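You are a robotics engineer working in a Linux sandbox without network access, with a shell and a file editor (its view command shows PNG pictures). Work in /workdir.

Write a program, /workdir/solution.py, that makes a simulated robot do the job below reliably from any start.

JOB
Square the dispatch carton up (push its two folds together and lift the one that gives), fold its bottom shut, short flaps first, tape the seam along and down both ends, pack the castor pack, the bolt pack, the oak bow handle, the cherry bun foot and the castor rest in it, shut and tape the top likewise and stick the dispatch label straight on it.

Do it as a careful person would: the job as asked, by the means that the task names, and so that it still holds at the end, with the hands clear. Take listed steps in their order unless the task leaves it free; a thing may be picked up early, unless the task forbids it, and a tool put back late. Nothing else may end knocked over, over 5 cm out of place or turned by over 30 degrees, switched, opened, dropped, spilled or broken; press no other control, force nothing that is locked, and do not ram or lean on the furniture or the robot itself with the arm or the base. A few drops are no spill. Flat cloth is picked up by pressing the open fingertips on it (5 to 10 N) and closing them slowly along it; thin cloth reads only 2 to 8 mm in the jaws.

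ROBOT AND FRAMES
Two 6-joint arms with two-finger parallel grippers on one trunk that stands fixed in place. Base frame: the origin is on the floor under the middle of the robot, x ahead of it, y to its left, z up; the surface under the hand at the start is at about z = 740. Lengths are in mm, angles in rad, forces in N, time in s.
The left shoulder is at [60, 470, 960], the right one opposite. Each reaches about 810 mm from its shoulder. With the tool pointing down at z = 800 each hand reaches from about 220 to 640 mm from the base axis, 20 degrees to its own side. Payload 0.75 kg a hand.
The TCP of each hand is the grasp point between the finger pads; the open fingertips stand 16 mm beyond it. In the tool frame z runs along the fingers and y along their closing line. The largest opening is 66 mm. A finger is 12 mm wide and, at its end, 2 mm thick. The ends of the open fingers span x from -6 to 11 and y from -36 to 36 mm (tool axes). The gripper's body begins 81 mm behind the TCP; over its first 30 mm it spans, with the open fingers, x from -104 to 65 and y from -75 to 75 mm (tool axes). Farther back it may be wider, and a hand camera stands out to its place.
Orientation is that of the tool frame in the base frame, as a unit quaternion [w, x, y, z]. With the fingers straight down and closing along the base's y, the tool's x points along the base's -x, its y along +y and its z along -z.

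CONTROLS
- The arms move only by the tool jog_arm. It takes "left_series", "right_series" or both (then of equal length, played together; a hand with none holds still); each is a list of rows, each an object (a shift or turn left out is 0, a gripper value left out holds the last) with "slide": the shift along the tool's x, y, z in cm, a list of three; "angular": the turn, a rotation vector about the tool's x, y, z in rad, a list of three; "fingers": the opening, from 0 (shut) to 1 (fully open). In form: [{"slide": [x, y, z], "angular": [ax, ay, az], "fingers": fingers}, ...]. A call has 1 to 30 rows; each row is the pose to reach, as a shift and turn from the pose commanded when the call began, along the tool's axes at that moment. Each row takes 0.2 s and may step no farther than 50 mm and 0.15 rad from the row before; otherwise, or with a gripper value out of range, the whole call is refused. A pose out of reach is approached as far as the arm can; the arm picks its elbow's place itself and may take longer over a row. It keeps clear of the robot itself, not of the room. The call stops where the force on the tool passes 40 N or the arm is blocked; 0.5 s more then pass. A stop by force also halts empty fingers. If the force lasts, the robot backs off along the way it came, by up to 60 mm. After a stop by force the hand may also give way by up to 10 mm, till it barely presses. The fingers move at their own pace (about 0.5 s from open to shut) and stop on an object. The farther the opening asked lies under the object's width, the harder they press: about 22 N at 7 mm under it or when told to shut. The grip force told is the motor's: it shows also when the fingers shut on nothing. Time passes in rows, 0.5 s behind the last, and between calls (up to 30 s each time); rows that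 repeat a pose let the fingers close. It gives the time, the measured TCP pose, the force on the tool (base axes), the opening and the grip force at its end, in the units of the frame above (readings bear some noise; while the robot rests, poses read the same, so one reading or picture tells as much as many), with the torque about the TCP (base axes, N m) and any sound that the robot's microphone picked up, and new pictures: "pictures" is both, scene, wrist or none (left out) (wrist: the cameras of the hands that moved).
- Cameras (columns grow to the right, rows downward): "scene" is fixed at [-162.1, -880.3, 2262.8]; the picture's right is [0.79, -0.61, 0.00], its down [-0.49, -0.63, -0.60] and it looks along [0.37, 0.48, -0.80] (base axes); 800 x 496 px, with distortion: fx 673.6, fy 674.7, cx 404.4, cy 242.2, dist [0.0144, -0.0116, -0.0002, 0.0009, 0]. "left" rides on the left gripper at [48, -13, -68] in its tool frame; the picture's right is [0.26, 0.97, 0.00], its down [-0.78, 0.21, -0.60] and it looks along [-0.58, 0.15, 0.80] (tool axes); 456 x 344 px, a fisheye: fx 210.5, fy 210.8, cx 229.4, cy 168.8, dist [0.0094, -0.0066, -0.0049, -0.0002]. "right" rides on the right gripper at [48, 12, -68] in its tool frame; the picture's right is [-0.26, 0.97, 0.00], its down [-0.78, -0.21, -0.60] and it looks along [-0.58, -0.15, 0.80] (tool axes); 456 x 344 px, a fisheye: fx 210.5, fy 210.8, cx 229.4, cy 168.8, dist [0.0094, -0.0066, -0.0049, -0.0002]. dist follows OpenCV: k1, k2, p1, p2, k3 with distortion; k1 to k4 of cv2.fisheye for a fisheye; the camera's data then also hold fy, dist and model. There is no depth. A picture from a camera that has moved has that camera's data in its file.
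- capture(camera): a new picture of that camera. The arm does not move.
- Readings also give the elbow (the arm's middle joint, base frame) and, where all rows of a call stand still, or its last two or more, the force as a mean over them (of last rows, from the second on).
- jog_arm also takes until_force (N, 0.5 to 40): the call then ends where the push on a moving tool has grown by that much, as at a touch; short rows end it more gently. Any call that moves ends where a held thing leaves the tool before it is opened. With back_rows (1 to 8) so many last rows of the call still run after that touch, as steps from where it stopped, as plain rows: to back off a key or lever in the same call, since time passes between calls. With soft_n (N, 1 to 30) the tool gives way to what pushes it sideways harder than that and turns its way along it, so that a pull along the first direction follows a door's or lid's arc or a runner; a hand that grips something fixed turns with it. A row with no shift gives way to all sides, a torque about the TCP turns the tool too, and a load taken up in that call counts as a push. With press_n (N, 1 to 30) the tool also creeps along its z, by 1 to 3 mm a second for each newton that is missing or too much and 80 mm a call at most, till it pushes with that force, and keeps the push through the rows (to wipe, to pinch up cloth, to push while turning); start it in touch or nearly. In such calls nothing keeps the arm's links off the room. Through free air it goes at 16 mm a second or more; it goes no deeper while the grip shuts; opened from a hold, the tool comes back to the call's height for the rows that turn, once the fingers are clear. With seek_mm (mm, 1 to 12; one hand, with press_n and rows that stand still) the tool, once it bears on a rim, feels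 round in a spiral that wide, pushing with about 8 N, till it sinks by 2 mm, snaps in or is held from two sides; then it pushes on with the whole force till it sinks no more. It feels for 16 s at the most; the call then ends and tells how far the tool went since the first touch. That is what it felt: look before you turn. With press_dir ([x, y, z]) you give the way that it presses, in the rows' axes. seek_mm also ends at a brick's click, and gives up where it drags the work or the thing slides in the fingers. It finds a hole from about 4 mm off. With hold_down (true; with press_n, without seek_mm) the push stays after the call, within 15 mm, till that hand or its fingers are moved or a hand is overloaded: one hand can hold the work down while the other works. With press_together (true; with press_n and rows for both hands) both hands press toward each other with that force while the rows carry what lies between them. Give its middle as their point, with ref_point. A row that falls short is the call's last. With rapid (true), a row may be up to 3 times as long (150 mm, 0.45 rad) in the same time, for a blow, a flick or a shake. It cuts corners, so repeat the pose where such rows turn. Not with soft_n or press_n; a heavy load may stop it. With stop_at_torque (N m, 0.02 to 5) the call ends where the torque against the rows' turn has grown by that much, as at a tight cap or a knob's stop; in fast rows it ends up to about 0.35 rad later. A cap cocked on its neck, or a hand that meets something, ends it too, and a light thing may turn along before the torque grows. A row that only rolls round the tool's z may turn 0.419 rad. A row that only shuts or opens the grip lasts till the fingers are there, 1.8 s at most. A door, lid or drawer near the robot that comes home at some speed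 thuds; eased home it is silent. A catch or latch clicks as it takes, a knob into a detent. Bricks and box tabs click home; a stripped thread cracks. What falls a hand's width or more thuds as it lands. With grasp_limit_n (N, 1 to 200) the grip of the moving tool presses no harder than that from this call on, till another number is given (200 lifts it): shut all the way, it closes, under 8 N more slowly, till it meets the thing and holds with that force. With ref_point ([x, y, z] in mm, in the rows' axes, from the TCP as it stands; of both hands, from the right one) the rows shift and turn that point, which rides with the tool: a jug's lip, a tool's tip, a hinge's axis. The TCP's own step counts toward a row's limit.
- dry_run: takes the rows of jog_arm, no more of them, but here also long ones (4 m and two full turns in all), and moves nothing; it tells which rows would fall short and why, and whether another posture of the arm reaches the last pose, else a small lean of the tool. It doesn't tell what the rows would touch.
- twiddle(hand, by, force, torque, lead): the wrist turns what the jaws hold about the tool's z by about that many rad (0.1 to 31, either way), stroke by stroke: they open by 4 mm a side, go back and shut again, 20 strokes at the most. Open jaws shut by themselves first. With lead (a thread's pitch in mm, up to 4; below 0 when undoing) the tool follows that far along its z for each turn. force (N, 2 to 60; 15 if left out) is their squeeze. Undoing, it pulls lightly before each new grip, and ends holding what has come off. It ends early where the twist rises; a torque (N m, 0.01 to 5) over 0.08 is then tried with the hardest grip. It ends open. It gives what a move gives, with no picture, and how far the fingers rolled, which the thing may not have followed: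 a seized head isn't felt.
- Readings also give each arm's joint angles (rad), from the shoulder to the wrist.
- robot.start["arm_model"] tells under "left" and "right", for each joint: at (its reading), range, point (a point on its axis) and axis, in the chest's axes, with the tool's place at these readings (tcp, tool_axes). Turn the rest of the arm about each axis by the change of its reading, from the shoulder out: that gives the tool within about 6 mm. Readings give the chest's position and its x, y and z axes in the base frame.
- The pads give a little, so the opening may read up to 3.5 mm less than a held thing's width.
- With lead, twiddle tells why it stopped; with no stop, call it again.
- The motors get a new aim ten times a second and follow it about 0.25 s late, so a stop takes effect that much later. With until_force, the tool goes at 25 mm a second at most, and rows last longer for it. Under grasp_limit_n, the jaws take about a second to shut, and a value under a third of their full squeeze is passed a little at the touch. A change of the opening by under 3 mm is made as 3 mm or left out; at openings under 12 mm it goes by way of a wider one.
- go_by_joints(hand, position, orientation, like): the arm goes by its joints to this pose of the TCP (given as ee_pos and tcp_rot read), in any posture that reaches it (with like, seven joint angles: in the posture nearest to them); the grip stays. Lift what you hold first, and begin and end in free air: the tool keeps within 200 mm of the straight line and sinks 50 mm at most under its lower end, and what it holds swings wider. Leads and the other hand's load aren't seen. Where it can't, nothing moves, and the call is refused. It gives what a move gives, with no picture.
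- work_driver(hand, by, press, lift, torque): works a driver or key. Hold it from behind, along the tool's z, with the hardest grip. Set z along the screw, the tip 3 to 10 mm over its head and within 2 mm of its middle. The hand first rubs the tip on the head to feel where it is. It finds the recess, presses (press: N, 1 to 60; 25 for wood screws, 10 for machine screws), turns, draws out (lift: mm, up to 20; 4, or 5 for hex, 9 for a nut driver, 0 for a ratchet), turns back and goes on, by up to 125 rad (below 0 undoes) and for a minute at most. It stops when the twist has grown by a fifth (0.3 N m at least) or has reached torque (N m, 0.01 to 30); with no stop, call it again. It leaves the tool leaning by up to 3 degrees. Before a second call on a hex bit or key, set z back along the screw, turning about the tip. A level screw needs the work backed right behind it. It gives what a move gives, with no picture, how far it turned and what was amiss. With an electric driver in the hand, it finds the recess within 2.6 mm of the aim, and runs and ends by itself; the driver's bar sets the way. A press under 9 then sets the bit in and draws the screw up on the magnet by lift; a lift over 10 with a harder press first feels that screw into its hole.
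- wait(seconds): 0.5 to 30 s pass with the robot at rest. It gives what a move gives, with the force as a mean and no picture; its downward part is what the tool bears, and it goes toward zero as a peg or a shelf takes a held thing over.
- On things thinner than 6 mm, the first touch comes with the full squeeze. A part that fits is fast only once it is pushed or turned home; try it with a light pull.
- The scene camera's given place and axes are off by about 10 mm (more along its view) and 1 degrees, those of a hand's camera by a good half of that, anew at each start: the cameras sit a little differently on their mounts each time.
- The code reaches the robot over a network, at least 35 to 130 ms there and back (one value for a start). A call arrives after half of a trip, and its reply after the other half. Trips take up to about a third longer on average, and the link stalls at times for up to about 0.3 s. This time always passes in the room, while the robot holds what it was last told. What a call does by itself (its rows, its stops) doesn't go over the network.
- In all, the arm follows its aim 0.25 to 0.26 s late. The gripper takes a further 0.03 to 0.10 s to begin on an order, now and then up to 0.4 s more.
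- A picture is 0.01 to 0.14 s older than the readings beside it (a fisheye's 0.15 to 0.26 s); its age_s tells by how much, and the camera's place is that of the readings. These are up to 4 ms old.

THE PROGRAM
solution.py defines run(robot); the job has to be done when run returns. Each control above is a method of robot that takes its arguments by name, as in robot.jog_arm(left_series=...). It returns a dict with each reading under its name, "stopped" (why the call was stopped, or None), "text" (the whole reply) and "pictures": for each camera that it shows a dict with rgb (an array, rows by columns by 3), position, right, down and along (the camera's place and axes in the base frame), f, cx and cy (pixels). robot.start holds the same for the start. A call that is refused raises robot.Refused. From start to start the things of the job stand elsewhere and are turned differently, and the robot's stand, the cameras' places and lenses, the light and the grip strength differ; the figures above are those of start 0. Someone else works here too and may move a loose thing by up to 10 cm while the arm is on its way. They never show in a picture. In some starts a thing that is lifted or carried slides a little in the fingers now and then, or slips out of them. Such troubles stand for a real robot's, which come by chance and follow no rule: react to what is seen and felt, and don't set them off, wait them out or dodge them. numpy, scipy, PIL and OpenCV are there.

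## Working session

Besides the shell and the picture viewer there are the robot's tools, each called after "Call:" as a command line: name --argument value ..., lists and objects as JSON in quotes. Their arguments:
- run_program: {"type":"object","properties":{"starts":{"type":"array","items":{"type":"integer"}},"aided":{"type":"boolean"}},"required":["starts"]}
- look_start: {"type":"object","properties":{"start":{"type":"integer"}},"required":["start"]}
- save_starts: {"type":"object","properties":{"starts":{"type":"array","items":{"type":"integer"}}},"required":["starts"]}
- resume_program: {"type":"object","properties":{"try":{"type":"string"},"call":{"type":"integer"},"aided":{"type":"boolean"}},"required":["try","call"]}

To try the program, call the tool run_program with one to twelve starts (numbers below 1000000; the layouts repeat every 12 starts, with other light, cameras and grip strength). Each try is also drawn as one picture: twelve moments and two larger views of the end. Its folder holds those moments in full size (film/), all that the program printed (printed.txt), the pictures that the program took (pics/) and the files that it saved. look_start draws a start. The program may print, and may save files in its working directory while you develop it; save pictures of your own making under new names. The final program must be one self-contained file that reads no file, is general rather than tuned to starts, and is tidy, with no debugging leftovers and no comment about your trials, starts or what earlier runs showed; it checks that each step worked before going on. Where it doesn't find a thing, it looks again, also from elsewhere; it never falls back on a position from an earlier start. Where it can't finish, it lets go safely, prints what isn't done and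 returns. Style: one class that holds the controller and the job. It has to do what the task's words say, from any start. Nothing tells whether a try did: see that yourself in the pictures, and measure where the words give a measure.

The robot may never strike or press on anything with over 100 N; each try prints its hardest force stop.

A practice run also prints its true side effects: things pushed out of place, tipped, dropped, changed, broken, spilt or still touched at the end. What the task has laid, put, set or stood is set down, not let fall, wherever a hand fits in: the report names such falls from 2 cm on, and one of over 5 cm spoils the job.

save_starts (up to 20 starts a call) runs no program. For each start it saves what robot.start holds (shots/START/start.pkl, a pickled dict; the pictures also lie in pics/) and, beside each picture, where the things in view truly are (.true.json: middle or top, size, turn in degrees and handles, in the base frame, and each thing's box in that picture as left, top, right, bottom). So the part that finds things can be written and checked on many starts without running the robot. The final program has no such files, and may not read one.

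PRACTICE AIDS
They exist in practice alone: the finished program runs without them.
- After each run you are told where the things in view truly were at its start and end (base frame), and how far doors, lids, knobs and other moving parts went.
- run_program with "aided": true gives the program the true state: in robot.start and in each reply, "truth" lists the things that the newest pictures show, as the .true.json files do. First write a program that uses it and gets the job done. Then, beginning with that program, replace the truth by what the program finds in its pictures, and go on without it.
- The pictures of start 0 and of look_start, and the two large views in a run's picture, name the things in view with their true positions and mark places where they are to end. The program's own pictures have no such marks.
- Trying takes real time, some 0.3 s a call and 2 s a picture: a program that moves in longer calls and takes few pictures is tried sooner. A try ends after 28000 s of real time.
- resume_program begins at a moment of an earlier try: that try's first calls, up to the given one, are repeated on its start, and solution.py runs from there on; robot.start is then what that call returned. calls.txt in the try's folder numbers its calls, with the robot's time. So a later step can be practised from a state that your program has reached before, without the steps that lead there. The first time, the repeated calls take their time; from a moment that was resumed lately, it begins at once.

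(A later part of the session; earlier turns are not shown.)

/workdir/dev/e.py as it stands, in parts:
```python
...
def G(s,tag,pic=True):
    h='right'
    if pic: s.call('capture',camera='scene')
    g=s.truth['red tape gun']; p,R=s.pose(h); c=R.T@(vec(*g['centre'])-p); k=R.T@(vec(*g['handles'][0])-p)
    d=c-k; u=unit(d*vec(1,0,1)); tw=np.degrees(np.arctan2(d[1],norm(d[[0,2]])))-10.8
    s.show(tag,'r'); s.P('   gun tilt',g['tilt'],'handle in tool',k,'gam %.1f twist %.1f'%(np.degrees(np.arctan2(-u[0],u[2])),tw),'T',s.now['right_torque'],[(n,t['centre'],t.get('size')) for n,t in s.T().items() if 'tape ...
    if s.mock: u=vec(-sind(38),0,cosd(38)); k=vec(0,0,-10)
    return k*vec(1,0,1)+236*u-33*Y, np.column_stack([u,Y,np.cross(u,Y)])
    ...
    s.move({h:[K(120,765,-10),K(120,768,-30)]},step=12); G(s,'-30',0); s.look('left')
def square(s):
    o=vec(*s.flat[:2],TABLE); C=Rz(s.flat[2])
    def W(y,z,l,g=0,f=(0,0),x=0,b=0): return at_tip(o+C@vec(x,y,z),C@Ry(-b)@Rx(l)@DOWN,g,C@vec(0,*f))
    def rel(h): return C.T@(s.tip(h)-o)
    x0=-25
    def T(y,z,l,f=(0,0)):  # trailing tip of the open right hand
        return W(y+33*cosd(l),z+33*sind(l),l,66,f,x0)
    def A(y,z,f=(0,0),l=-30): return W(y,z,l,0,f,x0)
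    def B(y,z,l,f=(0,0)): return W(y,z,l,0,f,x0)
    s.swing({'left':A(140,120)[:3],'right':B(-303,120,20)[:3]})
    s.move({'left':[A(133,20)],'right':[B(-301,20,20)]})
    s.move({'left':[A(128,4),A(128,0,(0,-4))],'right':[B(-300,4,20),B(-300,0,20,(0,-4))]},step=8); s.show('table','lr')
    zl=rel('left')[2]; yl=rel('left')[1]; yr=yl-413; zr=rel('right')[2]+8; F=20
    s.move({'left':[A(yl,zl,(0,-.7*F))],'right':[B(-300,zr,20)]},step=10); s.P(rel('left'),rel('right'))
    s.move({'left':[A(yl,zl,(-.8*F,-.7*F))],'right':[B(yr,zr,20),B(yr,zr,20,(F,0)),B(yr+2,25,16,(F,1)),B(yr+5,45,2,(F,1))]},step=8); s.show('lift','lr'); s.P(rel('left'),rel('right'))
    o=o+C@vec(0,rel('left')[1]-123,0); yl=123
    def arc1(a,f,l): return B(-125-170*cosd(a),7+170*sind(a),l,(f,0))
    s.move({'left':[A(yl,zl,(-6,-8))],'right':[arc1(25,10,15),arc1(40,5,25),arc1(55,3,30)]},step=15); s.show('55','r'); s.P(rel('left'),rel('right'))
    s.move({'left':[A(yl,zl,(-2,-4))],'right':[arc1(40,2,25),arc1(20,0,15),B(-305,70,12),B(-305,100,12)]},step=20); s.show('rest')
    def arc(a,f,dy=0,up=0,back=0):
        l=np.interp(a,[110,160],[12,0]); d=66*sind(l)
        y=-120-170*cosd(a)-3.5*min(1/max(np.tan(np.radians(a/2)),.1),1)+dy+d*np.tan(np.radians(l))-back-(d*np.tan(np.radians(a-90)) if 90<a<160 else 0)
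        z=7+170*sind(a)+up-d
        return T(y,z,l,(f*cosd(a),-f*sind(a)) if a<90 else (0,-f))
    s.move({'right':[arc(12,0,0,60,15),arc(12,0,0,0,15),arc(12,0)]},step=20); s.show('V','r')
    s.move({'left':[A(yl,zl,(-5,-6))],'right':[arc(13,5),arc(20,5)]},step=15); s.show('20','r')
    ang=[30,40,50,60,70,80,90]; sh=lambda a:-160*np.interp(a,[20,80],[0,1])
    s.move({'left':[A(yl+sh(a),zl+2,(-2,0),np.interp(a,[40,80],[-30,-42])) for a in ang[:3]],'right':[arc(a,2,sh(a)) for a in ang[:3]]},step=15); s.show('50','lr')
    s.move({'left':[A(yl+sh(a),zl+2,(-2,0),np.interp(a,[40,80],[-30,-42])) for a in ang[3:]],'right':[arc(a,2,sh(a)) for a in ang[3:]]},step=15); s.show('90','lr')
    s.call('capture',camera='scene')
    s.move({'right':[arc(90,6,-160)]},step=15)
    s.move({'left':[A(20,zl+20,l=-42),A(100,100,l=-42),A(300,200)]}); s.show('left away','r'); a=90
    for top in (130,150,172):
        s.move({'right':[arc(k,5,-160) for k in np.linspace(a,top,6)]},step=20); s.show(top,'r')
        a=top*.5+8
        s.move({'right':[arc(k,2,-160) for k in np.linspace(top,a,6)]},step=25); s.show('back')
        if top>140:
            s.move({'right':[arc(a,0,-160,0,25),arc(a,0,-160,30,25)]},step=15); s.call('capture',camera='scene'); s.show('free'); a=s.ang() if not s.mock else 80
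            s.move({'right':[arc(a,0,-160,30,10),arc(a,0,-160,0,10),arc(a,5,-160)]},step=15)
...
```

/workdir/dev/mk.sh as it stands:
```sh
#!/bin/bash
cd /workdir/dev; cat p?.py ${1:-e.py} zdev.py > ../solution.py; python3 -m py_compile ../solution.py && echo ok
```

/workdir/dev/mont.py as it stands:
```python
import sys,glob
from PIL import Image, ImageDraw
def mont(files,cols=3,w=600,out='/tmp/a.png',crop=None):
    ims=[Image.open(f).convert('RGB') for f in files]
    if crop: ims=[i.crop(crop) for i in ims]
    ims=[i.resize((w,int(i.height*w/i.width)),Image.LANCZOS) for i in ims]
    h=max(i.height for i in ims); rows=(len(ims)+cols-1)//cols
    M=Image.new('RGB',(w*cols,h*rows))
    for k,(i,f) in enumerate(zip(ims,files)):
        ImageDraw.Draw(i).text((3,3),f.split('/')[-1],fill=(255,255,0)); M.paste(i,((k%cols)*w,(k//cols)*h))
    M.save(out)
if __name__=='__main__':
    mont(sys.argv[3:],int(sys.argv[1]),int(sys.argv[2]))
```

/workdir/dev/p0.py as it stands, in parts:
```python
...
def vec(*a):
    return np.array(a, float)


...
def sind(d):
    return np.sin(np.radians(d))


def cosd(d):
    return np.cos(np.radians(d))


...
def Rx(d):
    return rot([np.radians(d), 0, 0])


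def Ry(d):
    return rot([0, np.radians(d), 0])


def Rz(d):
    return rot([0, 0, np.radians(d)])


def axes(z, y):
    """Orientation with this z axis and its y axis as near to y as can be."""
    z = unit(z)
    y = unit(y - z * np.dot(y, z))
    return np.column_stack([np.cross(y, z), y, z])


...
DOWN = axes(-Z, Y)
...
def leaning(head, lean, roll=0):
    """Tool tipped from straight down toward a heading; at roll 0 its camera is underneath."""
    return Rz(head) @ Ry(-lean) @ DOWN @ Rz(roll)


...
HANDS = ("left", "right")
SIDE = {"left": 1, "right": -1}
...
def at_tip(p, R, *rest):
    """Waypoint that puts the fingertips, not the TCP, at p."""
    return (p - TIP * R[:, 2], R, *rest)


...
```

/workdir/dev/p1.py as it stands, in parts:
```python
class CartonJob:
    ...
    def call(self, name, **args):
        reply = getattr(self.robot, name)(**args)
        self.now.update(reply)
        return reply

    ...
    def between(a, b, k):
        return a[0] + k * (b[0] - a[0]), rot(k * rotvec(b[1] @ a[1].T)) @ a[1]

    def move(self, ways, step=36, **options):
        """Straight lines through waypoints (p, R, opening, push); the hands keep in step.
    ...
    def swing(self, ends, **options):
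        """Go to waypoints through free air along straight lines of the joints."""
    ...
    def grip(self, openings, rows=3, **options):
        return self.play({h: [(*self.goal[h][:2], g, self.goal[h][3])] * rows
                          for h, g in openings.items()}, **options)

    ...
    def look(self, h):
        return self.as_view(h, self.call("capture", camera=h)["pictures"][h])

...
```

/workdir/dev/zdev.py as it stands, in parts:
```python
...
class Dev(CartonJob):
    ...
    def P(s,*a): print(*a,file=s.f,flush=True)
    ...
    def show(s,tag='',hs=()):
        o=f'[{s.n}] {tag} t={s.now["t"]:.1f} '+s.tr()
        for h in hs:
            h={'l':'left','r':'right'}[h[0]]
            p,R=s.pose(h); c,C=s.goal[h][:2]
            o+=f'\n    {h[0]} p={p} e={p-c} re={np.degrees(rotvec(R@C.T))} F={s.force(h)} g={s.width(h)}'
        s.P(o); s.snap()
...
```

```bash
cd /workdir; cat $(dev/L 2)/log.txt $(dev/L)/log.txt
```

```text
resumed 17 1.3
[21] at t=24.3 a=2 
    r p=[ 356.3 -370.5  759.4] e=[-1.5 -0.5 -0.4] re=[-0.1 -0.2  0.2] F=[-7.6 -1.   9.4] g=49.9
   gun tilt 0 handle in tool [-6.8  3.5 -6.9] gam 37.9 twist -0.1 T [-0.22, 0.07, -0.14] []
[22] shut t=26.1 a=2 
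    r p=[ 358.3 -374.1  759.4] e=[ 0.5 -4.1 -0.4] re=[ 0.  -0.3 -0.7] F=[-4.4 -2.3  6.5] g=21.7
   gun tilt 0 handle in tool [-6.2  4.1 -7.7] gam 37.7 twist 2.0 T [-0.16, 0.12, -0.16] []
[23] 30 t=27.6 a=2 
    r p=[ 359.7 -372.4  792.5] e=[ 1.9 -2.4  2.7] re=[ 0.3 -1.  -0.7] F=[ 0.6 -1.4 -4. ] g=24.6
   gun tilt 0 handle in tool [22.2  5.2  9.6] gam 37.0 twist 0.8 T [0.13, -0.06, 0.11] []
[24] 200 t=30.6 a=2 
    r p=[ 357.6 -371.2  961.4] e=[-0.2 -1.2  1.6] re=[-0.1 -0.4 -0.1] F=[-0.1  0.4 -5.8] g=21.8
   gun tilt 57 handle in tool [ 8.5  7.2 -5.6] gam -20.0 twist 0.2 T [-0.04, 0.26, 0.03] []
Traceback (most recent call last):
  File "solution.py", line 729, in run
    try: exp(s)
         ~~~^^^
  File "solution.py", line 605, in exp
    (gun if abs(s.flat[2])<5 else square)(s)
    ~~~~~~~~~~~~~~~~~~~~~~~~~~~~~~~~~~~~~^^^
  File "solution.py", line 627, in gun
    s.swing({h:K(0,880,0)[:3]}); r,A=G(s,'up',0); s.P(np.degrees(s.plan[h]))
    ~~~~~~~^^^^^^^^^^^^^^^^^^^^
  File "solution.py", line 430, in swing
    qs = {h: self.posture(h, w[0], w[1]) for h, w in ends.items()}
             ~~~~~~~~~~~~^^^^^^^^^^^^^^^
  File "solution.py", line 424, in posture
    raise Trouble(f"the {h} hand cannot reach {np.round(p)}")
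<run_path>.Trouble: the right hand cannot reach [ 501. -247. 1114.]

real 19 s, sim 33 s
resumed 17 1.1
[20] table t=22.7 C[491, 16, 742] y-111 t0 a=2 
    l p=[517.8 152.7 751.7] e=[ 0.8  1.4 -2.2] re=[ 0.1 -0.2  0.2] F=[-1.1  0.4  2. ] g=0.0
    r p=[ 354.  -263.   755.6] e=[-2.8 -2.8  0.5] re=[-0.1  0.3  0.1] F=[-13.3 -13.3  23.8] g=0.0
[-24.9 129.4  -2.2] [ -27.2 -302.9    6.9]
[22] lift t=27.6 C[495, 21, 742] y-112 t0 a=15.8 
    l p=[517.4 151.9 751.9] e=[-0.2 -0.8  0.2] re=[ 0.   0.1 -0.7] F=[ 0.1 18.7 18.1] g=0.0
    r p=[ 366.9 -237.3  804.6] e=[ 0.4 -2.   3.6] re=[ 0. -0. -0.] F=[ -9.6 -21.5   3.6] g=0.0
[-25.  128.8  -2. ] [ -23.9 -280.    48.6]
[23] 55 t=30.0 C[493, 20, 744] y-113 t1 a=54.1 
    r p=[ 387.1 -183.9  900.4] e=[1.  1.  0.3] re=[ 0.1 -0.2  0.4] F=[ 0.2 -2.6 -1.4] g=0.0
[-24.7 122.9  -2.2] [ -24.5 -221.2  146.5]
[24] rest t=32.5 C[494, 21, 742] y-113 t0 a=11.2 
[25] V t=34.3 C[494, 21, 742] y-113 t0 a=11.1 
    r p=[ 376.4 -210.9  790.5] e=[ 0.2 -0.5 -0.6] re=[-0.3  0.3  0.2] F=[-2.  -4.   0.4] g=66.0
[26] 20 t=35.5 C[494, 21, 742] y-113 t0 a=18.3 
    r p=[ 378.7 -206.3  811.2] e=[ 0.2 -2.  -2.8] re=[-0.3  0.4  0.2] F=[-2.4 -4.9 -1.3] g=66.0
[27] 50 t=37.6 C[465, -58, 742] y-108 t0 a=10.1 
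    l p=[485.1  71.2 755.1] e=[-3.5 -6.8  1.9] re=[-0.1 -0.4 -0.7] F=[-3.6  2.3  0.7] g=0.0
    r p=[ 365.7 -231.1  884.8] e=[-2.1  0.8 -1.3] re=[-0.3  0.2  0.3] F=[-0.1  0.9 -1.9] g=66.0
[28] 90 t=39.7 C[441, -131, 742] y-106 t0 a=11.8 
    l p=[457.4   0.8 754.2] e=[-2.9 -4.6  2.5] re=[-0.2 -0.2 -0.4] F=[-1.5  2.7  0.9] g=0.0
    r p=[ 378.5 -206.3  924.1] e=[ 0.1 -1.7 -1.7] re=[-0.3  0.3  0.2] F=[-2.5 -1.  -0.1] g=66.0
[31] left away t=43.7 a=11.8 
    r p=[ 378.7 -206.4  920.7] e=[ 0.3 -1.8 -5.1] re=[-0.7  0.6  0.1] F=[-1.3 -1.1  0. ] g=66.0
[32] 130 t=46.5 a=11.8 
    r p=[ 414.  -110.2  881.5] e=[-2.2 -2.7 -7.4] re=[-0.9  0.5 -0.2] F=[-2.1 -2.5  0.7] g=66.0
[33] back t=49.2 a=11.8 
[34] 150 t=53.0 a=11.8 
    r p=[430.  -71.8 841. ] e=[-1.3 -2.8 -5.6] re=[-0.7  0.5 -0.1] F=[-3.4 -3.   0.1] g=66.0
[35] back t=55.8 a=11.8 
[37] free t=57.1 C[440, -131, 742] y-106 t0 a=11.8 
[39] 172 t=66.7 C[451, -116, 742] y-107 t0 a=10.2 
    r p=[438.6 -47.4 780.7] e=[-2.5 -3.8 -5.9] re=[-0.7  0.5 -0.2] F=[-5.2 -3.9  0.6] g=66.0
[40] back t=69.5 C[451, -116, 742] y-107 t0 a=9.8 
[42] free t=70.8 C[451, -116, 742] y-107 t0 a=9.8 
[45] end t=107.4 C[451, -115, 742] y-107 t0 a=9.5 
real 93 s, sim 107 s
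```

```bash
cd /workdir; python3 - <<'E'
s=open('dev/e.py').read()
s=s.replace("    (gun if abs(s.flat[2])<5 else square)(s)","    (gun2 if abs(s.flat[2])<5 else square)(s)")
s=s.replace("u=vec(-sind(38),0,cosd(38))","u=vec(sind(20),0,cosd(20))")
s=s.replace("def square(s):",'''def gun2(s):
    h='right'; r,A=G(s,'hang',0); s.load[h]=(5.5,r+A@vec(-125,50,0))
    def K(y,z,b,f=(0,0)):
        M=Rx(b)@np.column_stack([-Z,Y,X]); R=M@A.T
        return (vec(435,y,z)-R@r,R,0,vec(0,-f[0],-f[1]))
    L=lambda z,f=0:at_tip(vec(440,70,z),leaning(-90,40),66,(0,0,-f))
    s.move({h:[K(-130,850,0)]},step=15); r,A=G(s,'up',0)
    s.swing({'left':L(850)[:3]})
    s.move({'left':[L(770),L(752,8)],h:[K(-130,790,-5),K(-130,775,-5)]},step=15); G(s,'near'); s.look('left'); s.look(h)
    s.move({h:[K(-130,762,-5,(0,6))]},step=5); G(s,'press',0); s.look('left')
    for x in (-150,-180,-220):
        s.move({h:[K(x,762,-5,(2,6))]},step=10); G(s,x,0)
    s.look('left'); s.call('capture',camera='scene')
    s.move({h:[K(-235,785,-5)]},step=10); G(s,'lift',0); s.look('left')
    s.move({h:[K(-240,765,-5),K(-240,768,-40)]},step=12); G(s,'-40',0); s.look('left')
def square(s):''')
a=s.index("    s.swing({'left':A(140,120)"); b=s.index("    def arc(a,f,dy")
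s=s[:a]+"    zl=-2.2; o=o+C@vec(0,128.8-123,0); yl=123\n"+s[b:]
a=s.index("        return T(y,z,l,(f*cosd(a)"); b=s.index("    s.call('capture',camera='scene')\n    s.move({'right':[arc(90,6")
s=s[:a]+'''        return T(y,z,l,f if isinstance(f,tuple) else (0,-f))
    s.move({'left':[A(yl,zl,(-6,-6))],'right':[arc(13,(8,0)),arc(20,(8,0)),arc(40,(7,0)),arc(55,(6,-1))]},step=15); s.show('55','r')
    ang=[65,75,85,90]; sh=lambda a:-160*np.interp(a,[55,90],[0,1])
    s.move({'left':[A(yl+sh(a),zl+2,(-4,0),np.interp(a,[55,80],[-30,-42])) for a in ang],'right':[arc(a,(4,-3),sh(a)) for a in ang]},step=15); s.show('90','lr')
'''+s[b:]
s=s.replace("arc(90,6,-160)","arc(90,(2,-8),-160)")
open('dev/e.py','w').write(s)
E
dev/mk.sh; python3 dev/mock.py runs/022_start3 25;  python3 dev/mock.py runs/021_start10 24; tail -3 runs/021_start10/calls.txt | cut -c1-100
```

```text
ok
real 0 s, sim 100 s
Traceback (most recent call last):
  File "/workdir/solution.py", line 733, in run
    try: exp(s)
         ~~~^^^
  File "/workdir/solution.py", line 605, in exp
    (gun2 if abs(s.flat[2])<5 else square)(s)
    ~~~~~~~~~~~~~~~~~~~~~~~~~~~~~~~~~~~~~~^^^
  File "/workdir/solution.py", line 650, in gun2
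    s.move({h:[K(-240,765,-5),K(-240,768,-40)]},step=12); G(s,'-40',0); s.look('left')
    ~~~~~~^^^^^^^^^^^^^^^^^^^^^^^^^^^^^^^^^^^^^^^^^^^^^^
  File "/workdir/solution.py", line 418, in move
    return self.play(paths, **options)
           ~~~~~~~~~^^^^^^^^^^^^^^^^^^
  File "/workdir/solution.py", line 728, in play
    ok=super().play(*a,**k)
  File "/workdir/solution.py", line 366, in play
    raise Trouble(f"the {h} arm cannot turn far enough at {np.round(way[0])}")
solution.Trouble: the right arm cannot turn far enough at [438. -79. 926.]

real 0 s, sim 47 s

23 27.6 s jog_arm
24 30.6 s jog_arm
25 33.0 s jog_arm
```

```bash
cd /workdir; sed -i "s/K(-240,768,-40)/K(-240,768,-20)/" dev/e.py; dev/mk.sh; python3 dev/mock.py runs/021_start10 24
```

```text
ok
real 0 s, sim 49 s
```

Call:
resume_program --try "021_start10" --call 24 --aided true

```text
start 10: the program ran to its end; ended at 31 s after 0 calls; force stops 0; side effects: none; picture: runs/023_start10/film.png
truly, at the start (base frame, mm): dispatch carton middle [440.0, 40.0, 742.0], turned -90.0 degrees; castor pack middle [640.0, 226.0, 757.0], turned 125.0 degrees; dispatch carton inside top [395.0, 40.0, 828.0], turned -90.0 degrees; bolt pack middle [482.0, 369.0, 755.0], turned -172.0 degrees; oak bow handle middle [429.0, 223.0, 755.0], turned -171.0 degrees; cherry bun foot middle [325.0, 225.0, 759.0], turned -90.0 degrees; castor rest middle [356.0, 353.0, 749.0], turned -173.0 degrees; dispatch label middle [525.0, -490.0, 815.0], turned -90.0 degrees; dispatch carton back bottom flap middle [346.0, -130.0, 752.0], turned to 0.0 degrees (shut 90.0, open 0.0); dispatch carton right bottom flap middle [350.0, -165.0, 745.0], turned to -0.0 degrees (shut 90.0, open 0.0); dispatch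 carton front bottom flap middle [346.0, 40.0, 742.0], turned to 0.0 degrees (shut 90.0, open 0.0); dispatch carton left bottom flap middle [350.0, 75.0, 749.0], turned to 0.0 degrees (shut 90.0, open 0.0); dispatch carton back wall middle [440.0, -130.0, 752.0], turned to 178.0 degrees (shut 90.0, open 0.0); dispatch carton right wall middle [440.0, -165.0, 745.0], turned to 2.0 degrees (shut 90.0, open 0.0); dispatch carton left wall middle [440.0, 75.0, 749.0], turned to 2.0 degrees (shut 90.0, open 0.0); dispatch carton back top flap middle [534.0, -130.0, 752.0], turned to 0.0 degrees (shut 90.0, open 0.0)
truly, at the end (base frame, mm): castor pack middle [640.0, 226.0, 757.0], turned 125.0 degrees; dispatch carton inside top [395.0, 40.0, 828.0], turned -90.0 degrees; bolt pack middle [482.0, 369.0, 755.0], turned -172.0 degrees; oak bow handle middle [429.0, 223.0, 755.0], turned -171.0 degrees; cherry bun foot middle [325.0, 225.0, 759.0], turned -90.0 degrees; castor rest middle [356.0, 353.0, 749.0], turned -173.0 degrees; dispatch label middle [525.0, -490.0, 815.0], turned -90.0 degrees; red tape gun middle [407.0, -344.0, 769.0], turned -10.0 degrees; dispatch carton left wall middle [440.0, 75.0, 749.0], turned to 2.0 degrees (shut 90.0, open 0.0); dispatch carton left bottom flap middle [350.0, 75.0, 749.0], turned to 0.0 degrees (shut 90.0, open 0.0); dispatch carton left top flap middle [530.0, 75.0, 749.0], turned to 0.0 degrees (shut 90.0, open 0.0); dispatch carton front bottom flap middle [346.0, 40.0, 742.0], turned to 0.0 degrees (shut 90.0, open 0.0); dispatch carton front top flap middle [534.0, 40.0, 742.0], turned to 0.0 degrees (shut 90.0, open 0.0); label feeder middle [551.0, -490.0, 777.0], turned -90.0 degrees; dispatch carton right wall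 middle [440.0, -165.0, 745.0], turned to 2.0 degrees (shut 90.0, open 0.0); dispatch carton back bottom flap middle [346.0, -130.0, 752.0], turned to 0.0 degrees (shut 90.0, open 0.0)
truly, parts that move: dispatch carton back bottom flap turns from 90 (shut) to 0 (open) degrees: 0 at the start, 0 to 0 on the way, 0 at the end; dispatch carton right bottom flap turns from 90 (shut) to 0 (open) degrees: -0 at the start, -0 to -0 on the way, -0 at the end; dispatch carton front bottom flap turns from 90 (shut) to 0 (open) degrees: 0 at the start, 0 to 0 on the way, 0 at the end; dispatch carton left bottom flap turns from 90 (shut) to 0 (open) degrees: 0 at the start, 0 to 0 on the way, 0 at the end; dispatch carton back wall turns from 90 (shut) to 0 (open) degrees: 178 at the start, 178 to 178 on the way, 178 at the end; dispatch carton right wall turns from 90 (shut) to 0 (open) degrees: 2 at the start, 2 to 2 on the way, 2 at the end; dispatch carton left wall turns from 90 (shut) to 0 (open) degrees: 2 at the start, 2 to 2 on the way, 2 at the end; dispatch carton back top flap turns from 90 (shut) to 0 (open) degrees: 0 at the start, 0 to 0 on the way, 0 at the end
```

Call:
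resume_program --try "022_start3" --call 25 --aided true

```text
start 3: the program ran to its end; ended at 101 s after 19 calls; force stops 2, the hardest at 47 N; side effects: none; picture: runs/024_start3/film.png
truly, at the start (base frame, mm): dispatch carton middle [491.0, 16.0, 742.0], turned -111.0 degrees; castor pack middle [646.0, 286.0, 757.0], turned -155.0 degrees; dispatch carton inside top [449.0, 32.0, 828.0], turned -111.0 degrees; bolt pack middle [469.0, 292.0, 755.0], turned 47.0 degrees; oak bow handle middle [533.0, 409.0, 755.0], turned 169.0 degrees; cherry bun foot middle [372.0, 220.0, 759.0], turned -95.0 degrees; castor rest middle [377.0, 318.0, 749.0], turned 26.0 degrees; dispatch label middle [580.0, -527.0, 815.0], turned -94.0 degrees; dispatch carton back bottom flap middle [342.0, -108.0, 752.0], turned to 0.0 degrees (shut 90.0, open 0.0); dispatch carton back wall middle [429.0, -142.0, 752.0], turned to 178.0 degrees (shut 90.0, open 0.0); dispatch carton front bottom flap middle [403.0, 50.0, 742.0], turned to 0.0 degrees (shut 90.0, open 0.0); dispatch carton back top flap middle [517.0, -176.0, 752.0], turned to 0.0 degrees (shut 90.0, open 0.0); dispatch carton left bottom flap middle [420.0, 81.0, 749.0], turned to 0.0 degrees (shut 90.0, open 0.0); dispatch carton left wall middle [503.0, 49.0, 749.0], turned to 2.0 degrees (shut 90.0, open 0.0); dispatch carton front top flap middle [578.0, -18.0, 742.0], turned to 0.0 degrees (shut 90.0, open 0.0); dispatch carton left top flap middle [587.0, 16.0, 749.0], turned to 0.0 degrees (shut 90.0, open 0.0)
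truly, at the end (base frame, mm): dispatch carton middle [429.0, -134.0, 742.0], turned -109.0 degrees; castor pack middle [646.0, 286.0, 757.0], turned -155.0 degrees; dispatch carton inside top [387.0, -119.0, 828.0], turned -109.0 degrees; bolt pack middle [469.0, 292.0, 755.0], turned 47.0 degrees; oak bow handle middle [533.0, 409.0, 755.0], turned 169.0 degrees; cherry bun foot middle [372.0, 220.0, 759.0], turned -95.0 degrees; castor rest middle [377.0, 318.0, 749.0], turned 26.0 degrees; dispatch label middle [580.0, -527.0, 815.0], turned -94.0 degrees; dispatch carton back wall middle [424.0, -147.0, 915.0], turned to 94.7 degrees (shut 90.0, open 0.0); dispatch carton back bottom flap middle [335.0, -116.0, 915.0], turned to 0.0 degrees (shut 90.0, open 0.0); dispatch carton right wall middle [387.0, -255.0, 828.0], turned to 85.3 degrees (shut 90.0, open 0.0); dispatch carton right bottom flap middle [302.0, -226.0, 828.0], turned to -0.0 degrees (shut 90.0, open 0.0); dispatch carton back top flap middle [513.0, -177.0, 915.0], turned to 0.0 degrees (shut 90.0, open 0.0); dispatch carton right top flap middle [472.0, -285.0, 828.0], turned to -0.0 degrees (shut 90.0, open 0.0); dispatch carton front bottom flap middle [340.0, -103.0, 743.0], turned to 1.2 degrees (shut 90.0, open 0.0); dispatch carton left wall middle [466.0, -25.0, 829.0], turned to 85.3 degrees (shut 90.0, open 0.0)
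truly, parts that move: dispatch carton back bottom flap turns from 90 (shut) to 0 (open) degrees: 0 at the start, 0 to 0 on the way, 0 at the end; dispatch carton back wall turns from 90 (shut) to 0 (open) degrees: 178 at the start, 45 to 178 on the way, 94.7 at the end; dispatch carton front bottom flap turns from 90 (shut) to 0 (open) degrees: 0 at the start, 0 to 1.2 on the way, 1.2 at the end; dispatch carton back top flap turns from 90 (shut) to 0 (open) degrees: 0 at the start, 0 to 0 on the way, 0 at the end; dispatch carton left bottom flap turns from 90 (shut) to 0 (open) degrees: 0 at the start, 0 to 0 on the way, -0 at the end; dispatch carton left wall turns from 90 (shut) to 0 (open) degrees: 2 at the start, 2 to 135.1 on the way, 85.3 at the end; dispatch carton front top flap turns from 90 (shut) to 0 (open) degrees: 0 at the start, 0 to 0.4 on the way, 0.4 at the end; dispatch carton left top flap turns from 90 (shut) to 0 (open) degrees: 0 at the start, 0 to 0 on the way, 0 at the end
```

```bash
cd /workdir; cat $(dev/L 2)/log.txt $(dev/L)/log.txt
```

```text
resumed 24 4.2
[24] hang t=30.6 a=2 
    r p=[ 360.2 -369.5  964.2] e=[2.4 0.5 4.5] re=[ 0.3 -1.2  0. ] F=[-0.7  0.6 -1.5] g=0.0
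   gun tilt 175 handle in tool [187.7  56.4  88.8] gam 40.8 twist -31.3 T [0.01, -0.02, -0.03] []
Traceback (most recent call last):
  File "solution.py", line 733, in run
    try: exp(s)
         ~~~^^^
  File "solution.py", line 605, in exp
    (gun2 if abs(s.flat[2])<5 else square)(s)
    ~~~~~~~~~~~~~~~~~~~~~~~~~~~~~~~~~~~~~~^^^
  File "solution.py", line 642, in gun2
    s.move({h:[K(-130,850,0)]},step=15); r,A=G(s,'up',0)
    ~~~~~~^^^^^^^^^^^^^^^^^^^^^^^^^^^^^
  File "solution.py", line 418, in move
    return self.play(paths, **options)
           ~~~~~~~~~^^^^^^^^^^^^^^^^^^
  File "solution.py", line 728, in play
    ok=super().play(*a,**k)
  File "solution.py", line 366, in play
    raise Trouble(f"the {h} arm cannot turn far enough at {np.round(way[0])}")
<run_path>.Trouble: the right arm cannot turn far enough at [ 522. -208. 1002.]

real 0 s, sim 31 s
resumed 25 0.4
[26] 55 t=36.9 C[493, 20, 742] y-113 t0 a=57.3 
    r p=[ 403.9 -145.1  899.2] e=[2.8 1.2 4.2] re=[ 0.2 -0.6 -0.1] F=[-3.2 -6.2  2.5] g=66.0
[27] 90 t=39.9 C[434, -126, 742] y-115 t0 a=91.9 
    l p=[462.6   8.5 751. ] e=[ 2.4  3.1 -0.7] re=[ 0.1 -0.2  0.3] F=[-2.8  7.5 -0.7] g=0.0
    r p=[ 378.2 -202.5  925.7] e=[-0.3  2.1 -0.1] re=[0.2 0.  0.2] F=[ 0.7 -1.3  2.6] g=66.0
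[30] left away t=43.9 C[433, -127, 742] y-115 t0 a=91.6 
    r p=[ 377.2 -203.3  925.3] e=[-1.2  1.3 -0.4] re=[0.4 0.  0.1] F=[0.7 0.  6. ] g=66.0
[31] 130 t=46.6 C[429, -129, 742] y-115 t0 a=131.9 
    r p=[ 417.6 -109.2  885.6] e=[ 1.4 -1.6 -3.4] re=[ 0.1  0.  -0.2] F=[-1.  -2.4  2.1] g=66.0
[32] back t=49.4 C[431, -131, 742] y-113 t0 a=78.4 
[33] 150 t=53.2 C[453, -95, 742] y-114 t0 a=135.1 
    r p=[442.9 -66.9 880.1] e=[11.7  2.  33.5] re=[ 3.1 -2.5 -0.8] F=[ -7.4 -10.2  26.5] g=65.1
[34] back t=55.9 C[426, -129, 742] y-112 t0 a=88.4 
[36] free t=57.3 C[426, -129, 742] y-112 t0 a=79.5 
  >> 38 stopped in row 16 (right hand): the force on the tool passed its limit at 47 N (the readings are from after the stop); the commanded pose is now the m
[38] 172 t=62.3 C[461, -73, 742] y-112 t0 a=135 
    r p=[454.1 -48.3 880.3] e=[0. 0. 0.] re=[0. 0. 0.] F=[4.8 4.9 3.3] g=66.0
  >> 39 stopped in row 5 (right hand): the force on the tool passed its limit at 47 N (the readings are from after the stop); the commanded pose is now the me
[39] back t=63.8 C[467, -66, 742] y-112 t0 a=135 
[41] free t=67.5 C[429, -134, 742] y-109 t0 a=89.7 
[44] end t=101.0 C[429, -134, 742] y-109 t0 a=85.3 
real 83 s, sim 101 s
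```

```bash
cd /workdir
python3 - <<'E'
s=open('dev/e.py').read()
s=s.replace("u=vec(sind(20),0,cosd(20)); k=vec(0,0,-10)","u=vec(-sind(55),0,cosd(55)); k=-56*u")
a=s.index("def gun2(s)"); b=s.index("def square(s)")
s=s[:a]+'''def gun2(s):
    h='right'; g=vec(411,-371,767); R=DOWN
    s.swing({'left':(vec(400,250,900),DOWN),h:(g+130*Z,R,44)}); s.move({h:[(g+40*Z,R),(g,R)]},step=20)
    s.grip({h:0},4); s.load[h]=(5.5,vec(-50,20,20))
    s.move({h:[(g+150*Z,R)]},step=10); G(s,'lift')
    s.move({h:[(vec(400,-300,1000),Rz(-40)@DOWN)]},step=20); r,A=G(s,'mid')
    def K(x,z,b,f=(0,0),y=-135):
        M=Ry(-b)@np.column_stack([-Z,X,-Y]); R=M@A.T
        return (vec(x,y,z)-R@r,R,0,vec(-f[0],0,-f[1]))
    s.move({h:[K(500,850,0)]},step=20); r,A=G(s,'up'); s.P(np.degrees(s.plan[h]))
    L=lambda z,f=0:at_tip(vec(460,0,z),leaning(-90,40),66,(0,0,-f))
    s.swing({'left':L(850)[:3]})
    s.move({'left':[L(770),L(752,8)],h:[K(510,790,-5),K(510,775,-5)]},step=15); G(s,'near'); s.look('left')
    s.move({h:[K(510,762,-5,(0,6))]},step=5); G(s,'press',0); s.look('left')
    for x in (490,450,400):
        s.move({h:[K(x,762,-5,(2,6))]},step=10); G(s,x,0)
    s.look('left'); s.call('capture',camera='scene')
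    s.move({h:[K(385,785,-5)]},step=10); G(s,'lift',0); s.look('left')
    s.move({h:[K(380,765,-5),K(380,768,-45)]},step=12); G(s,'-45',0); s.look('left')
'''+s[b:]
a=s.index("    s.move({'left':[A(yl,zl,(-6,-6))]")
s=s[:a]+'''    def free(a):
        s.move({'right':[arc(a,0,-160,0,25),arc(a,0,-160,30,25)]},step=15); s.call('capture',camera='scene'); s.show('free')
    s.call('wait',seconds=30); a=92
    for top,low in ((92,62),(133,85)):
        if top>92: s.move({'right':[arc(k,6,-160) for k in np.linspace(a,top,6)]},step=20); s.show(top,'r'); s.call('wait',seconds=30)
        if top==92: continue
        s.move({'right':[arc(k,1,-160) for k in np.linspace(top,100,4)]+[arc(100,0,-160,30,40)]},step=20); s.call('capture',camera='scene'); s.show('free')
    s.call('wait',seconds=10); s.show('later')
    c=s.truth['carton']; C=Rz(c['yaw']+90); B=(vec(*c['centre'])+85*Z+(vec(*s.flat[:2],0)-vec(491,16,0)),C@np.column_stack([Y,Z,X]))
    def hands(B,tilt,f,out=0,up=0):
        w={}
        for h in HANDS:
            k=SIDE[h]; a,b,c=B[1].T
            R=axes(-k*a*cosd(tilt)-b*sind(tilt),k*c)
            w[h]=at_tip(B[0]+k*(120+out)*a-20*c+up*Z,R,40,-k*f*a)
        return w
    def go(*ws,**k): return s.move({h:[w[h] for w in ws] for h in HANDS},**k)
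    s.move({'right':[(s.goal['right'][0]+vec(0,-80,30),s.goal['right'][1])]})
    s.swing({h:w[:3] for h,w in hands(B,35,0,50,70).items()}); go(hands(B,35,0,25)); s.P([np.degrees(s.plan[h]) for h in HANDS])
    go(hands(B,35,0,0),hands(B,35,6),step=10); s.show('squeeze','lr')
    B1=(B[0]+90*Z,B[1]); E=(vec(430,-80,740+136),np.column_stack([Y,X,-Z])); E1=(E[0]+40*Z,E[1])
    go(*[hands(s.between(B1,E1,k),35-20*k,6) for k in np.linspace(0,1,7)],step=20); s.call('capture',camera='scene'); s.show('turned','lr')
    go(hands(E,15,6),step=10); s.show('down','lr'); go(hands(E,15,0),hands(E,15,0,30),step=10); s.call('capture',camera='scene'); s.show('stood')
'''
open('dev/e.py','w').write(s)
E
dev/mk.sh; python3 dev/mock.py runs/024_start3 30;  python3 dev/mock.py runs/015_start10 17
```

```text
ok
real 0 s, sim 135 s
real 0 s, sim 48 s
```

Call:
resume_program --try "015_start10" --call 17 --aided true

```text
start 10: the program ran to its end; ended at 50 s after 24 calls; force stops 0; side effects: spares carton left is still touched; spares carton left top is still touched; spares gun is still touched; picture: runs/025_start10/film.png
truly, at the start (base frame, mm): dispatch carton middle [440.0, 40.0, 742.0], turned -90.0 degrees; castor pack middle [640.0, 226.0, 757.0], turned 125.0 degrees; dispatch carton inside top [395.0, 40.0, 828.0], turned -90.0 degrees; bolt pack middle [482.0, 369.0, 755.0], turned -172.0 degrees; oak bow handle middle [429.0, 223.0, 755.0], turned -171.0 degrees; cherry bun foot middle [325.0, 225.0, 759.0], turned -90.0 degrees; castor rest middle [356.0, 353.0, 749.0], turned -173.0 degrees; dispatch label middle [525.0, -490.0, 815.0], turned -90.0 degrees; dispatch carton back bottom flap middle [346.0, -130.0, 752.0], turned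 to 0.0 degrees (shut 90.0, open 0.0); dispatch carton right bottom flap middle [350.0, -165.0, 745.0], turned to -0.0 degrees (shut 90.0, open 0.0); dispatch carton front bottom flap middle [346.0, 40.0, 742.0], turned to 0.0 degrees (shut 90.0, open 0.0); dispatch carton left bottom flap middle [350.0, 75.0, 749.0], turned to 0.0 degrees (shut 90.0, open 0.0); dispatch carton back wall middle [440.0, -130.0, 752.0], turned to 178.0 degrees (shut 90.0, open 0.0); dispatch carton right wall middle [440.0, -165.0, 745.0], turned to 2.0 degrees (shut 90.0, open 0.0); dispatch carton left wall middle [440.0, 75.0, 749.0], turned to 2.0 degrees (shut 90.0, open 0.0); dispatch carton back top flap middle [534.0, -130.0, 752.0], turned to 0.0 degrees (shut 90.0, open 0.0)
truly, at the end (base frame, mm): castor pack middle [640.0, 226.0, 757.0], turned 125.0 degrees; dispatch carton inside top [398.0, 36.0, 828.0], turned -90.0 degrees; bolt pack middle [482.0, 369.0, 755.0], turned -172.0 degrees; oak bow handle middle [429.0, 223.0, 755.0], turned -171.0 degrees; cherry bun foot middle [325.0, 225.0, 759.0], turned -90.0 degrees; castor rest middle [356.0, 353.0, 749.0], turned -173.0 degrees; dispatch label middle [525.0, -490.0, 815.0], turned -90.0 degrees; dispatch carton left wall middle [443.0, 71.0, 749.0], turned to 2.0 degrees (shut 90.0, open 0.0); red tape gun middle [513.0, -137.0, 840.0], turned -179.0 degrees; dispatch carton front top flap middle [537.0, 36.0, 742.0], turned to 0.1 degrees (shut 90.0, open 0.0); dispatch carton left top flap middle [533.0, 71.0, 748.0], turned to 0.1 degrees (shut 90.0, open 0.0); dispatch carton front bottom flap middle [349.0, 35.0, 742.0], turned to 0.1 degrees (shut 90.0, open 0.0); dispatch carton left bottom flap middle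 [353.0, 71.0, 749.0], turned to 0.0 degrees (shut 90.0, open 0.0); dispatch carton back top flap middle [537.0, -134.0, 751.0], turned to 0.4 degrees (shut 90.0, open 0.0); dispatch carton back wall middle [443.0, -134.0, 752.0], turned to 178.0 degrees (shut 90.0, open 0.0); dispatch carton back bottom flap middle [350.0, -134.0, 752.0], turned to 0.0 degrees (shut 90.0, open 0.0)
truly, parts that move: dispatch carton back bottom flap turns from 90 (shut) to 0 (open) degrees: 0 at the start, 0 to 0 on the way, 0 at the end; dispatch carton right bottom flap turns from 90 (shut) to 0 (open) degrees: -0 at the start, -0 to -0 on the way, -0 at the end; dispatch carton front bottom flap turns from 90 (shut) to 0 (open) degrees: 0 at the start, 0 to 0.1 on the way, 0.1 at the end; dispatch carton left bottom flap turns from 90 (shut) to 0 (open) degrees: 0 at the start, 0 to 0 on the way, 0 at the end; dispatch carton back wall turns from 90 (shut) to 0 (open) degrees: 178 at the start, 178 to 178 on the way, 178 at the end; dispatch carton right wall turns from 90 (shut) to 0 (open) degrees: 2 at the start, 2 to 2 on the way, 2 at the end; dispatch carton left wall turns from 90 (shut) to 0 (open) degrees: 2 at the start, 2 to 2 on the way, 2 at the end; dispatch carton back top flap turns from 90 (shut) to 0 (open) degrees: 0 at the start, 0 to 0.4 on the way, 0.4 at the end
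```

Call:
resume_program --try "024_start3" --call 30 --aided true

```text
start 3: the program ran to its end; ended at 137 s after 15 calls; force stops 0; side effects: none; picture: runs/026_start3/film.png
truly, at the start (base frame, mm): dispatch carton middle [491.0, 16.0, 742.0], turned -111.0 degrees; castor pack middle [646.0, 286.0, 757.0], turned -155.0 degrees; dispatch carton inside top [449.0, 32.0, 828.0], turned -111.0 degrees; bolt pack middle [469.0, 292.0, 755.0], turned 47.0 degrees; oak bow handle middle [533.0, 409.0, 755.0], turned 169.0 degrees; cherry bun foot middle [372.0, 220.0, 759.0], turned -95.0 degrees; castor rest middle [377.0, 318.0, 749.0], turned 26.0 degrees; dispatch label middle [580.0, -527.0, 815.0], turned -94.0 degrees; dispatch carton back bottom flap middle [342.0, -108.0, 752.0], turned to 0.0 degrees (shut 90.0, open 0.0); dispatch carton back wall middle [429.0, -142.0, 752.0], turned to 178.0 degrees (shut 90.0, open 0.0); dispatch carton front bottom flap middle [403.0, 50.0, 742.0], turned to 0.0 degrees (shut 90.0, open 0.0); dispatch carton back top flap middle [517.0, -176.0, 752.0], turned to 0.0 degrees (shut 90.0, open 0.0); dispatch carton left bottom flap middle [420.0, 81.0, 749.0], turned to 0.0 degrees (shut 90.0, open 0.0); dispatch carton left wall middle [503.0, 49.0, 749.0], turned to 2.0 degrees (shut 90.0, open 0.0); dispatch carton front top flap middle [578.0, -18.0, 742.0], turned to 0.0 degrees (shut 90.0, open 0.0); dispatch carton left top flap middle [587.0, 16.0, 749.0], turned to 0.0 degrees (shut 90.0, open 0.0)
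truly, at the end (base frame, mm): dispatch carton middle [476.0, 26.0, 742.0], turned -95.0 degrees; castor pack middle [646.0, 286.0, 757.0], turned -155.0 degrees; bolt pack middle [469.0, 292.0, 755.0], turned 47.0 degrees; oak bow handle middle [533.0, 409.0, 755.0], turned 169.0 degrees; cherry bun foot middle [372.0, 220.0, 759.0], turned -95.0 degrees; castor rest middle [377.0, 318.0, 749.0], turned 26.0 degrees; dispatch label middle [580.0, -527.0, 815.0], turned -94.0 degrees; dispatch carton left bottom flap middle [393.0, 101.0, 810.0], turned to -0.0 degrees (shut 90.0, open 0.0); dispatch carton left wall middle [482.0, 93.0, 810.0], turned to 50.0 degrees (shut 90.0, open 0.0); dispatch carton right wall middle [461.0, -149.0, 808.0], turned to 50.0 degrees (shut 90.0, open 0.0); dispatch carton right bottom flap middle [371.0, -141.0, 807.0], turned to -0.1 degrees (shut 90.0, open 0.0); dispatch carton left top flap middle [572.0, 85.0, 810.0], turned to -0.0 degrees (shut 90.0, open 0.0); dispatch carton back wall middle [467.0, -82.0, 876.0], turned to 130.0 degrees (shut 90.0, open 0.0); dispatch carton right top flap middle [550.0, -157.0, 807.0], turned to -0.1 degrees (shut 90.0, open 0.0); dispatch carton front bottom flap middle [383.0, 35.0, 742.0], turned to 0.4 degrees (shut 90.0, open 0.0); dispatch carton back bottom flap middle [373.0, -74.0, 876.0], turned to 0.1 degrees (shut 90.0, open 0.0)
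truly, parts that move: dispatch carton back bottom flap turns from 90 (shut) to 0 (open) degrees: 0 at the start, 0 to 0.1 on the way, 0.1 at the end; dispatch carton back wall turns from 90 (shut) to 0 (open) degrees: 178 at the start, 45 to 178 on the way, 130 at the end; dispatch carton front bottom flap turns from 90 (shut) to 0 (open) degrees: 0 at the start, 0 to 0.6 on the way, 0.4 at the end; dispatch carton back top flap turns from 90 (shut) to 0 (open) degrees: 0 at the start, 0 to 0.1 on the way, 0.1 at the end; dispatch carton left bottom flap turns from 90 (shut) to 0 (open) degrees: 0 at the start, 0 to 0 on the way, -0 at the end; dispatch carton left wall turns from 90 (shut) to 0 (open) degrees: 2 at the start, 2 to 135 on the way, 50 at the end; dispatch carton front top flap turns from 90 (shut) to 0 (open) degrees: 0 at the start, 0 to 0.2 on the way, 0.1 at the end; dispatch carton left top flap turns from 90 (shut) to 0 (open) degrees: 0 at the start, 0 to 0 on the way, -0 at the end
```

```bash
cd /workdir; cat $(dev/L 2)/log.txt $(dev/L)/log.txt
```

```text
resumed 17 1.3
[22] lift t=28.3 a=2 
    r p=[ 412.3 -373.   916.7] e=[ 1.3 -2.  -0.3] re=[-0.3  0.1  0.3] F=[-0.5  0.4 -5. ] g=21.8
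   gun tilt 38 handle in tool [ 34.3   4.  -34.3] gam 52.2 twist -0.4 T [-0.06, 0.23, -0.03] []
[24] mid t=30.3 a=2 
    r p=[ 400.2 -300.3  999.1] e=[ 0.2 -0.3 -0.9] re=[-0.2 -0.1 -0.1] F=[-0.2 -0.7 -6.4] g=21.7
   gun tilt 39 handle in tool [ 38.2   3.3 -32.1] gam 50.9 twist -0.4 T [0.11, 0.23, 0.02] []
[26] up t=33.4 a=2 
    r p=[ 532.2 -132.8 1042.7] e=[-0.8  1.4  6.6] re=[ 0.2 -0.2 -0.3] F=[-4.9 -2.1 -5.2] g=21.7
   gun tilt 91 handle in tool [ 38.6  -2.1 -27.5] gam 49.9 twist -0.8 T [-0.07, 0.08, 0.01] []
[ 20.9  31.4  63.   50.   71.1 100. ]
[29] near t=39.2 a=2 
    r p=[ 559.2 -138.4  965.5] e=[-0.1  0.5  5.3] re=[ 0.2 -0.7  0.3] F=[ 1.3 -0.1 -3.5] g=21.7
   gun tilt 90 handle in tool [ 38.5  -2.7 -27.9] gam 50.1 twist -0.5 T [-0.03, 0.06, 0.04] []
[31] press t=40.7 a=2 
    r p=[ 558.9 -139.7  948.9] e=[-0.4 -0.9  1.7] re=[ 0.1 -0.1 -0.1] F=[ 0.6 -0.1  2.5] g=21.8
   gun tilt 90 handle in tool [ 37.8  -2.  -28.2] gam 50.0 twist -0.5 T [-0.08, 0.36, 0.05] []
[33] 490 t=41.8 a=2 
    r p=[ 538.6 -134.3  948.2] e=[-0.7  4.5  1. ] re=[0.6 0.  0.3] F=[4.6 1.3 2.6] g=21.8
   gun tilt 90 handle in tool [ 39.   -1.8 -27.9] gam 50.5 twist -0.9 T [-0.09, 0.31, -0.02] []
[34] 450 t=43.2 a=2 
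    r p=[ 498.3 -134.4  947.8] e=[-1.   4.5  0.6] re=[0.4 0.3 0.2] F=[4.5 1.4 2. ] g=21.8
   gun tilt 90 handle in tool [ 38.5  -1.6 -27.6] gam 50.3 twist -0.7 T [0.03, 0.3, 0.02] []
[35] 400 t=44.9 a=2 
    r p=[ 448.5 -135.5  947.8] e=[-0.8  3.4  0.6] re=[0.4 0.2 0.2] F=[4.  1.1 2.2] g=21.8
   gun tilt 90 handle in tool [ 39.3  -0.9 -28.2] gam 50.3 twist -0.8 T [0.02, 0.31, 0.0] []
[38] lift t=46.4 a=2 
    r p=[ 433.8 -138.8  966.9] e=[-0.5  0.  -3.3] re=[-0.1  0.4  0.1] F=[ 3.8  1.9 -5.3] g=21.8
   gun tilt 89 handle in tool [ 40.   -0.4 -27.5] gam 51.0 twist -1.1 T [0.0, 0.05, 0.01] []
[40] -45 t=49.7 a=2 
    r p=[ 537.9 -138.   884.4] e=[1.1 0.9 6.3] re=[ 0.2 -0.4 -0.1] F=[-7.1 -1.6 -3.2] g=21.8
   gun tilt 90 handle in tool [ 35.2  -2.9 -26.9] gam 50.7 twist -0.9 T [-0.04, -0.17, 0.02] []
real 45 s, sim 50 s
resumed 30 0.6
[32] 133 t=77.2 C[429, -131, 742] y-115 t0 a=135 
    r p=[ 420.  -103.8  880.2] e=[ 1.3 -2.6 -3.3] re=[-0.4  0.2 -0.4] F=[-4.  -4.1  4.8] g=65.7
[35] free t=110.3 C[427, -129, 742] y-115 t0 a=94.6 
[36] later t=120.9 C[427, -129, 742] y-115 t0 a=93.8 
[array([  31.7,   60. ,   51. ,   58.4,   72.9, -104. ]), array([ 15. ,  13.9, 148.6, -62.3, -45.1,  19. ])]
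[40] squeeze t=128.6 C[437, -103, 755] y-115 t7 a=61.6 
    l p=[466.6  -2.9 838.2] e=[ 1.5 -2.4  2. ] re=[-0.5 -0.2  0.3] F=[-1.4  5.9  1.9] g=40.0
    r p=[ 352.5 -242.5  833.9] e=[-0.1 -0.8 -2.3] re=[-0.5  0.5 -0.2] F=[-2.8 -2.6  0.1] g=40.0
[42] turned t=133.8 C[462, -58, 790] y-94 t24 a=56.4 
    l p=[423.8  44.6 933.2] e=[-10.4 -10.9  -2.8] re=[ 0.1  0.1 -1.3] F=[ 2.5 -0.5 -2.2] g=40.0
    r p=[ 429.6 -207.5  936.1] e=[-4.6  8.   0.1] re=[-0.1 -0.4  1.2] F=[-2.2 -2.   0.6] g=40.0
[43] down t=135.2 C[468, 0, 775] y-96 t16 a=40.1 
    l p=[426.6  41.8 907.8] e=[ -7.5 -13.7  11.8] re=[-1.7 -0.7 -1.4] F=[-1.5  1.3  3.9] g=39.5
    r p=[ 426.4 -203.7  895.4] e=[-7.8 11.7 -0.6] re=[ 0.1 -0.   1.6] F=[-2.2 -1.1  0.3] g=39.8
[45] stood t=136.8 C[476, 26, 742] y-95 t0 a=50 
real 82 s, sim 137 s
```

```bash
cd /workdir; d=runs/025_start10/pics; python3 dev/mont.py 3 500 $(ls $d/*left.png) $(ls $d/*scene.png | tail -1)
```

```text
(no output)
```

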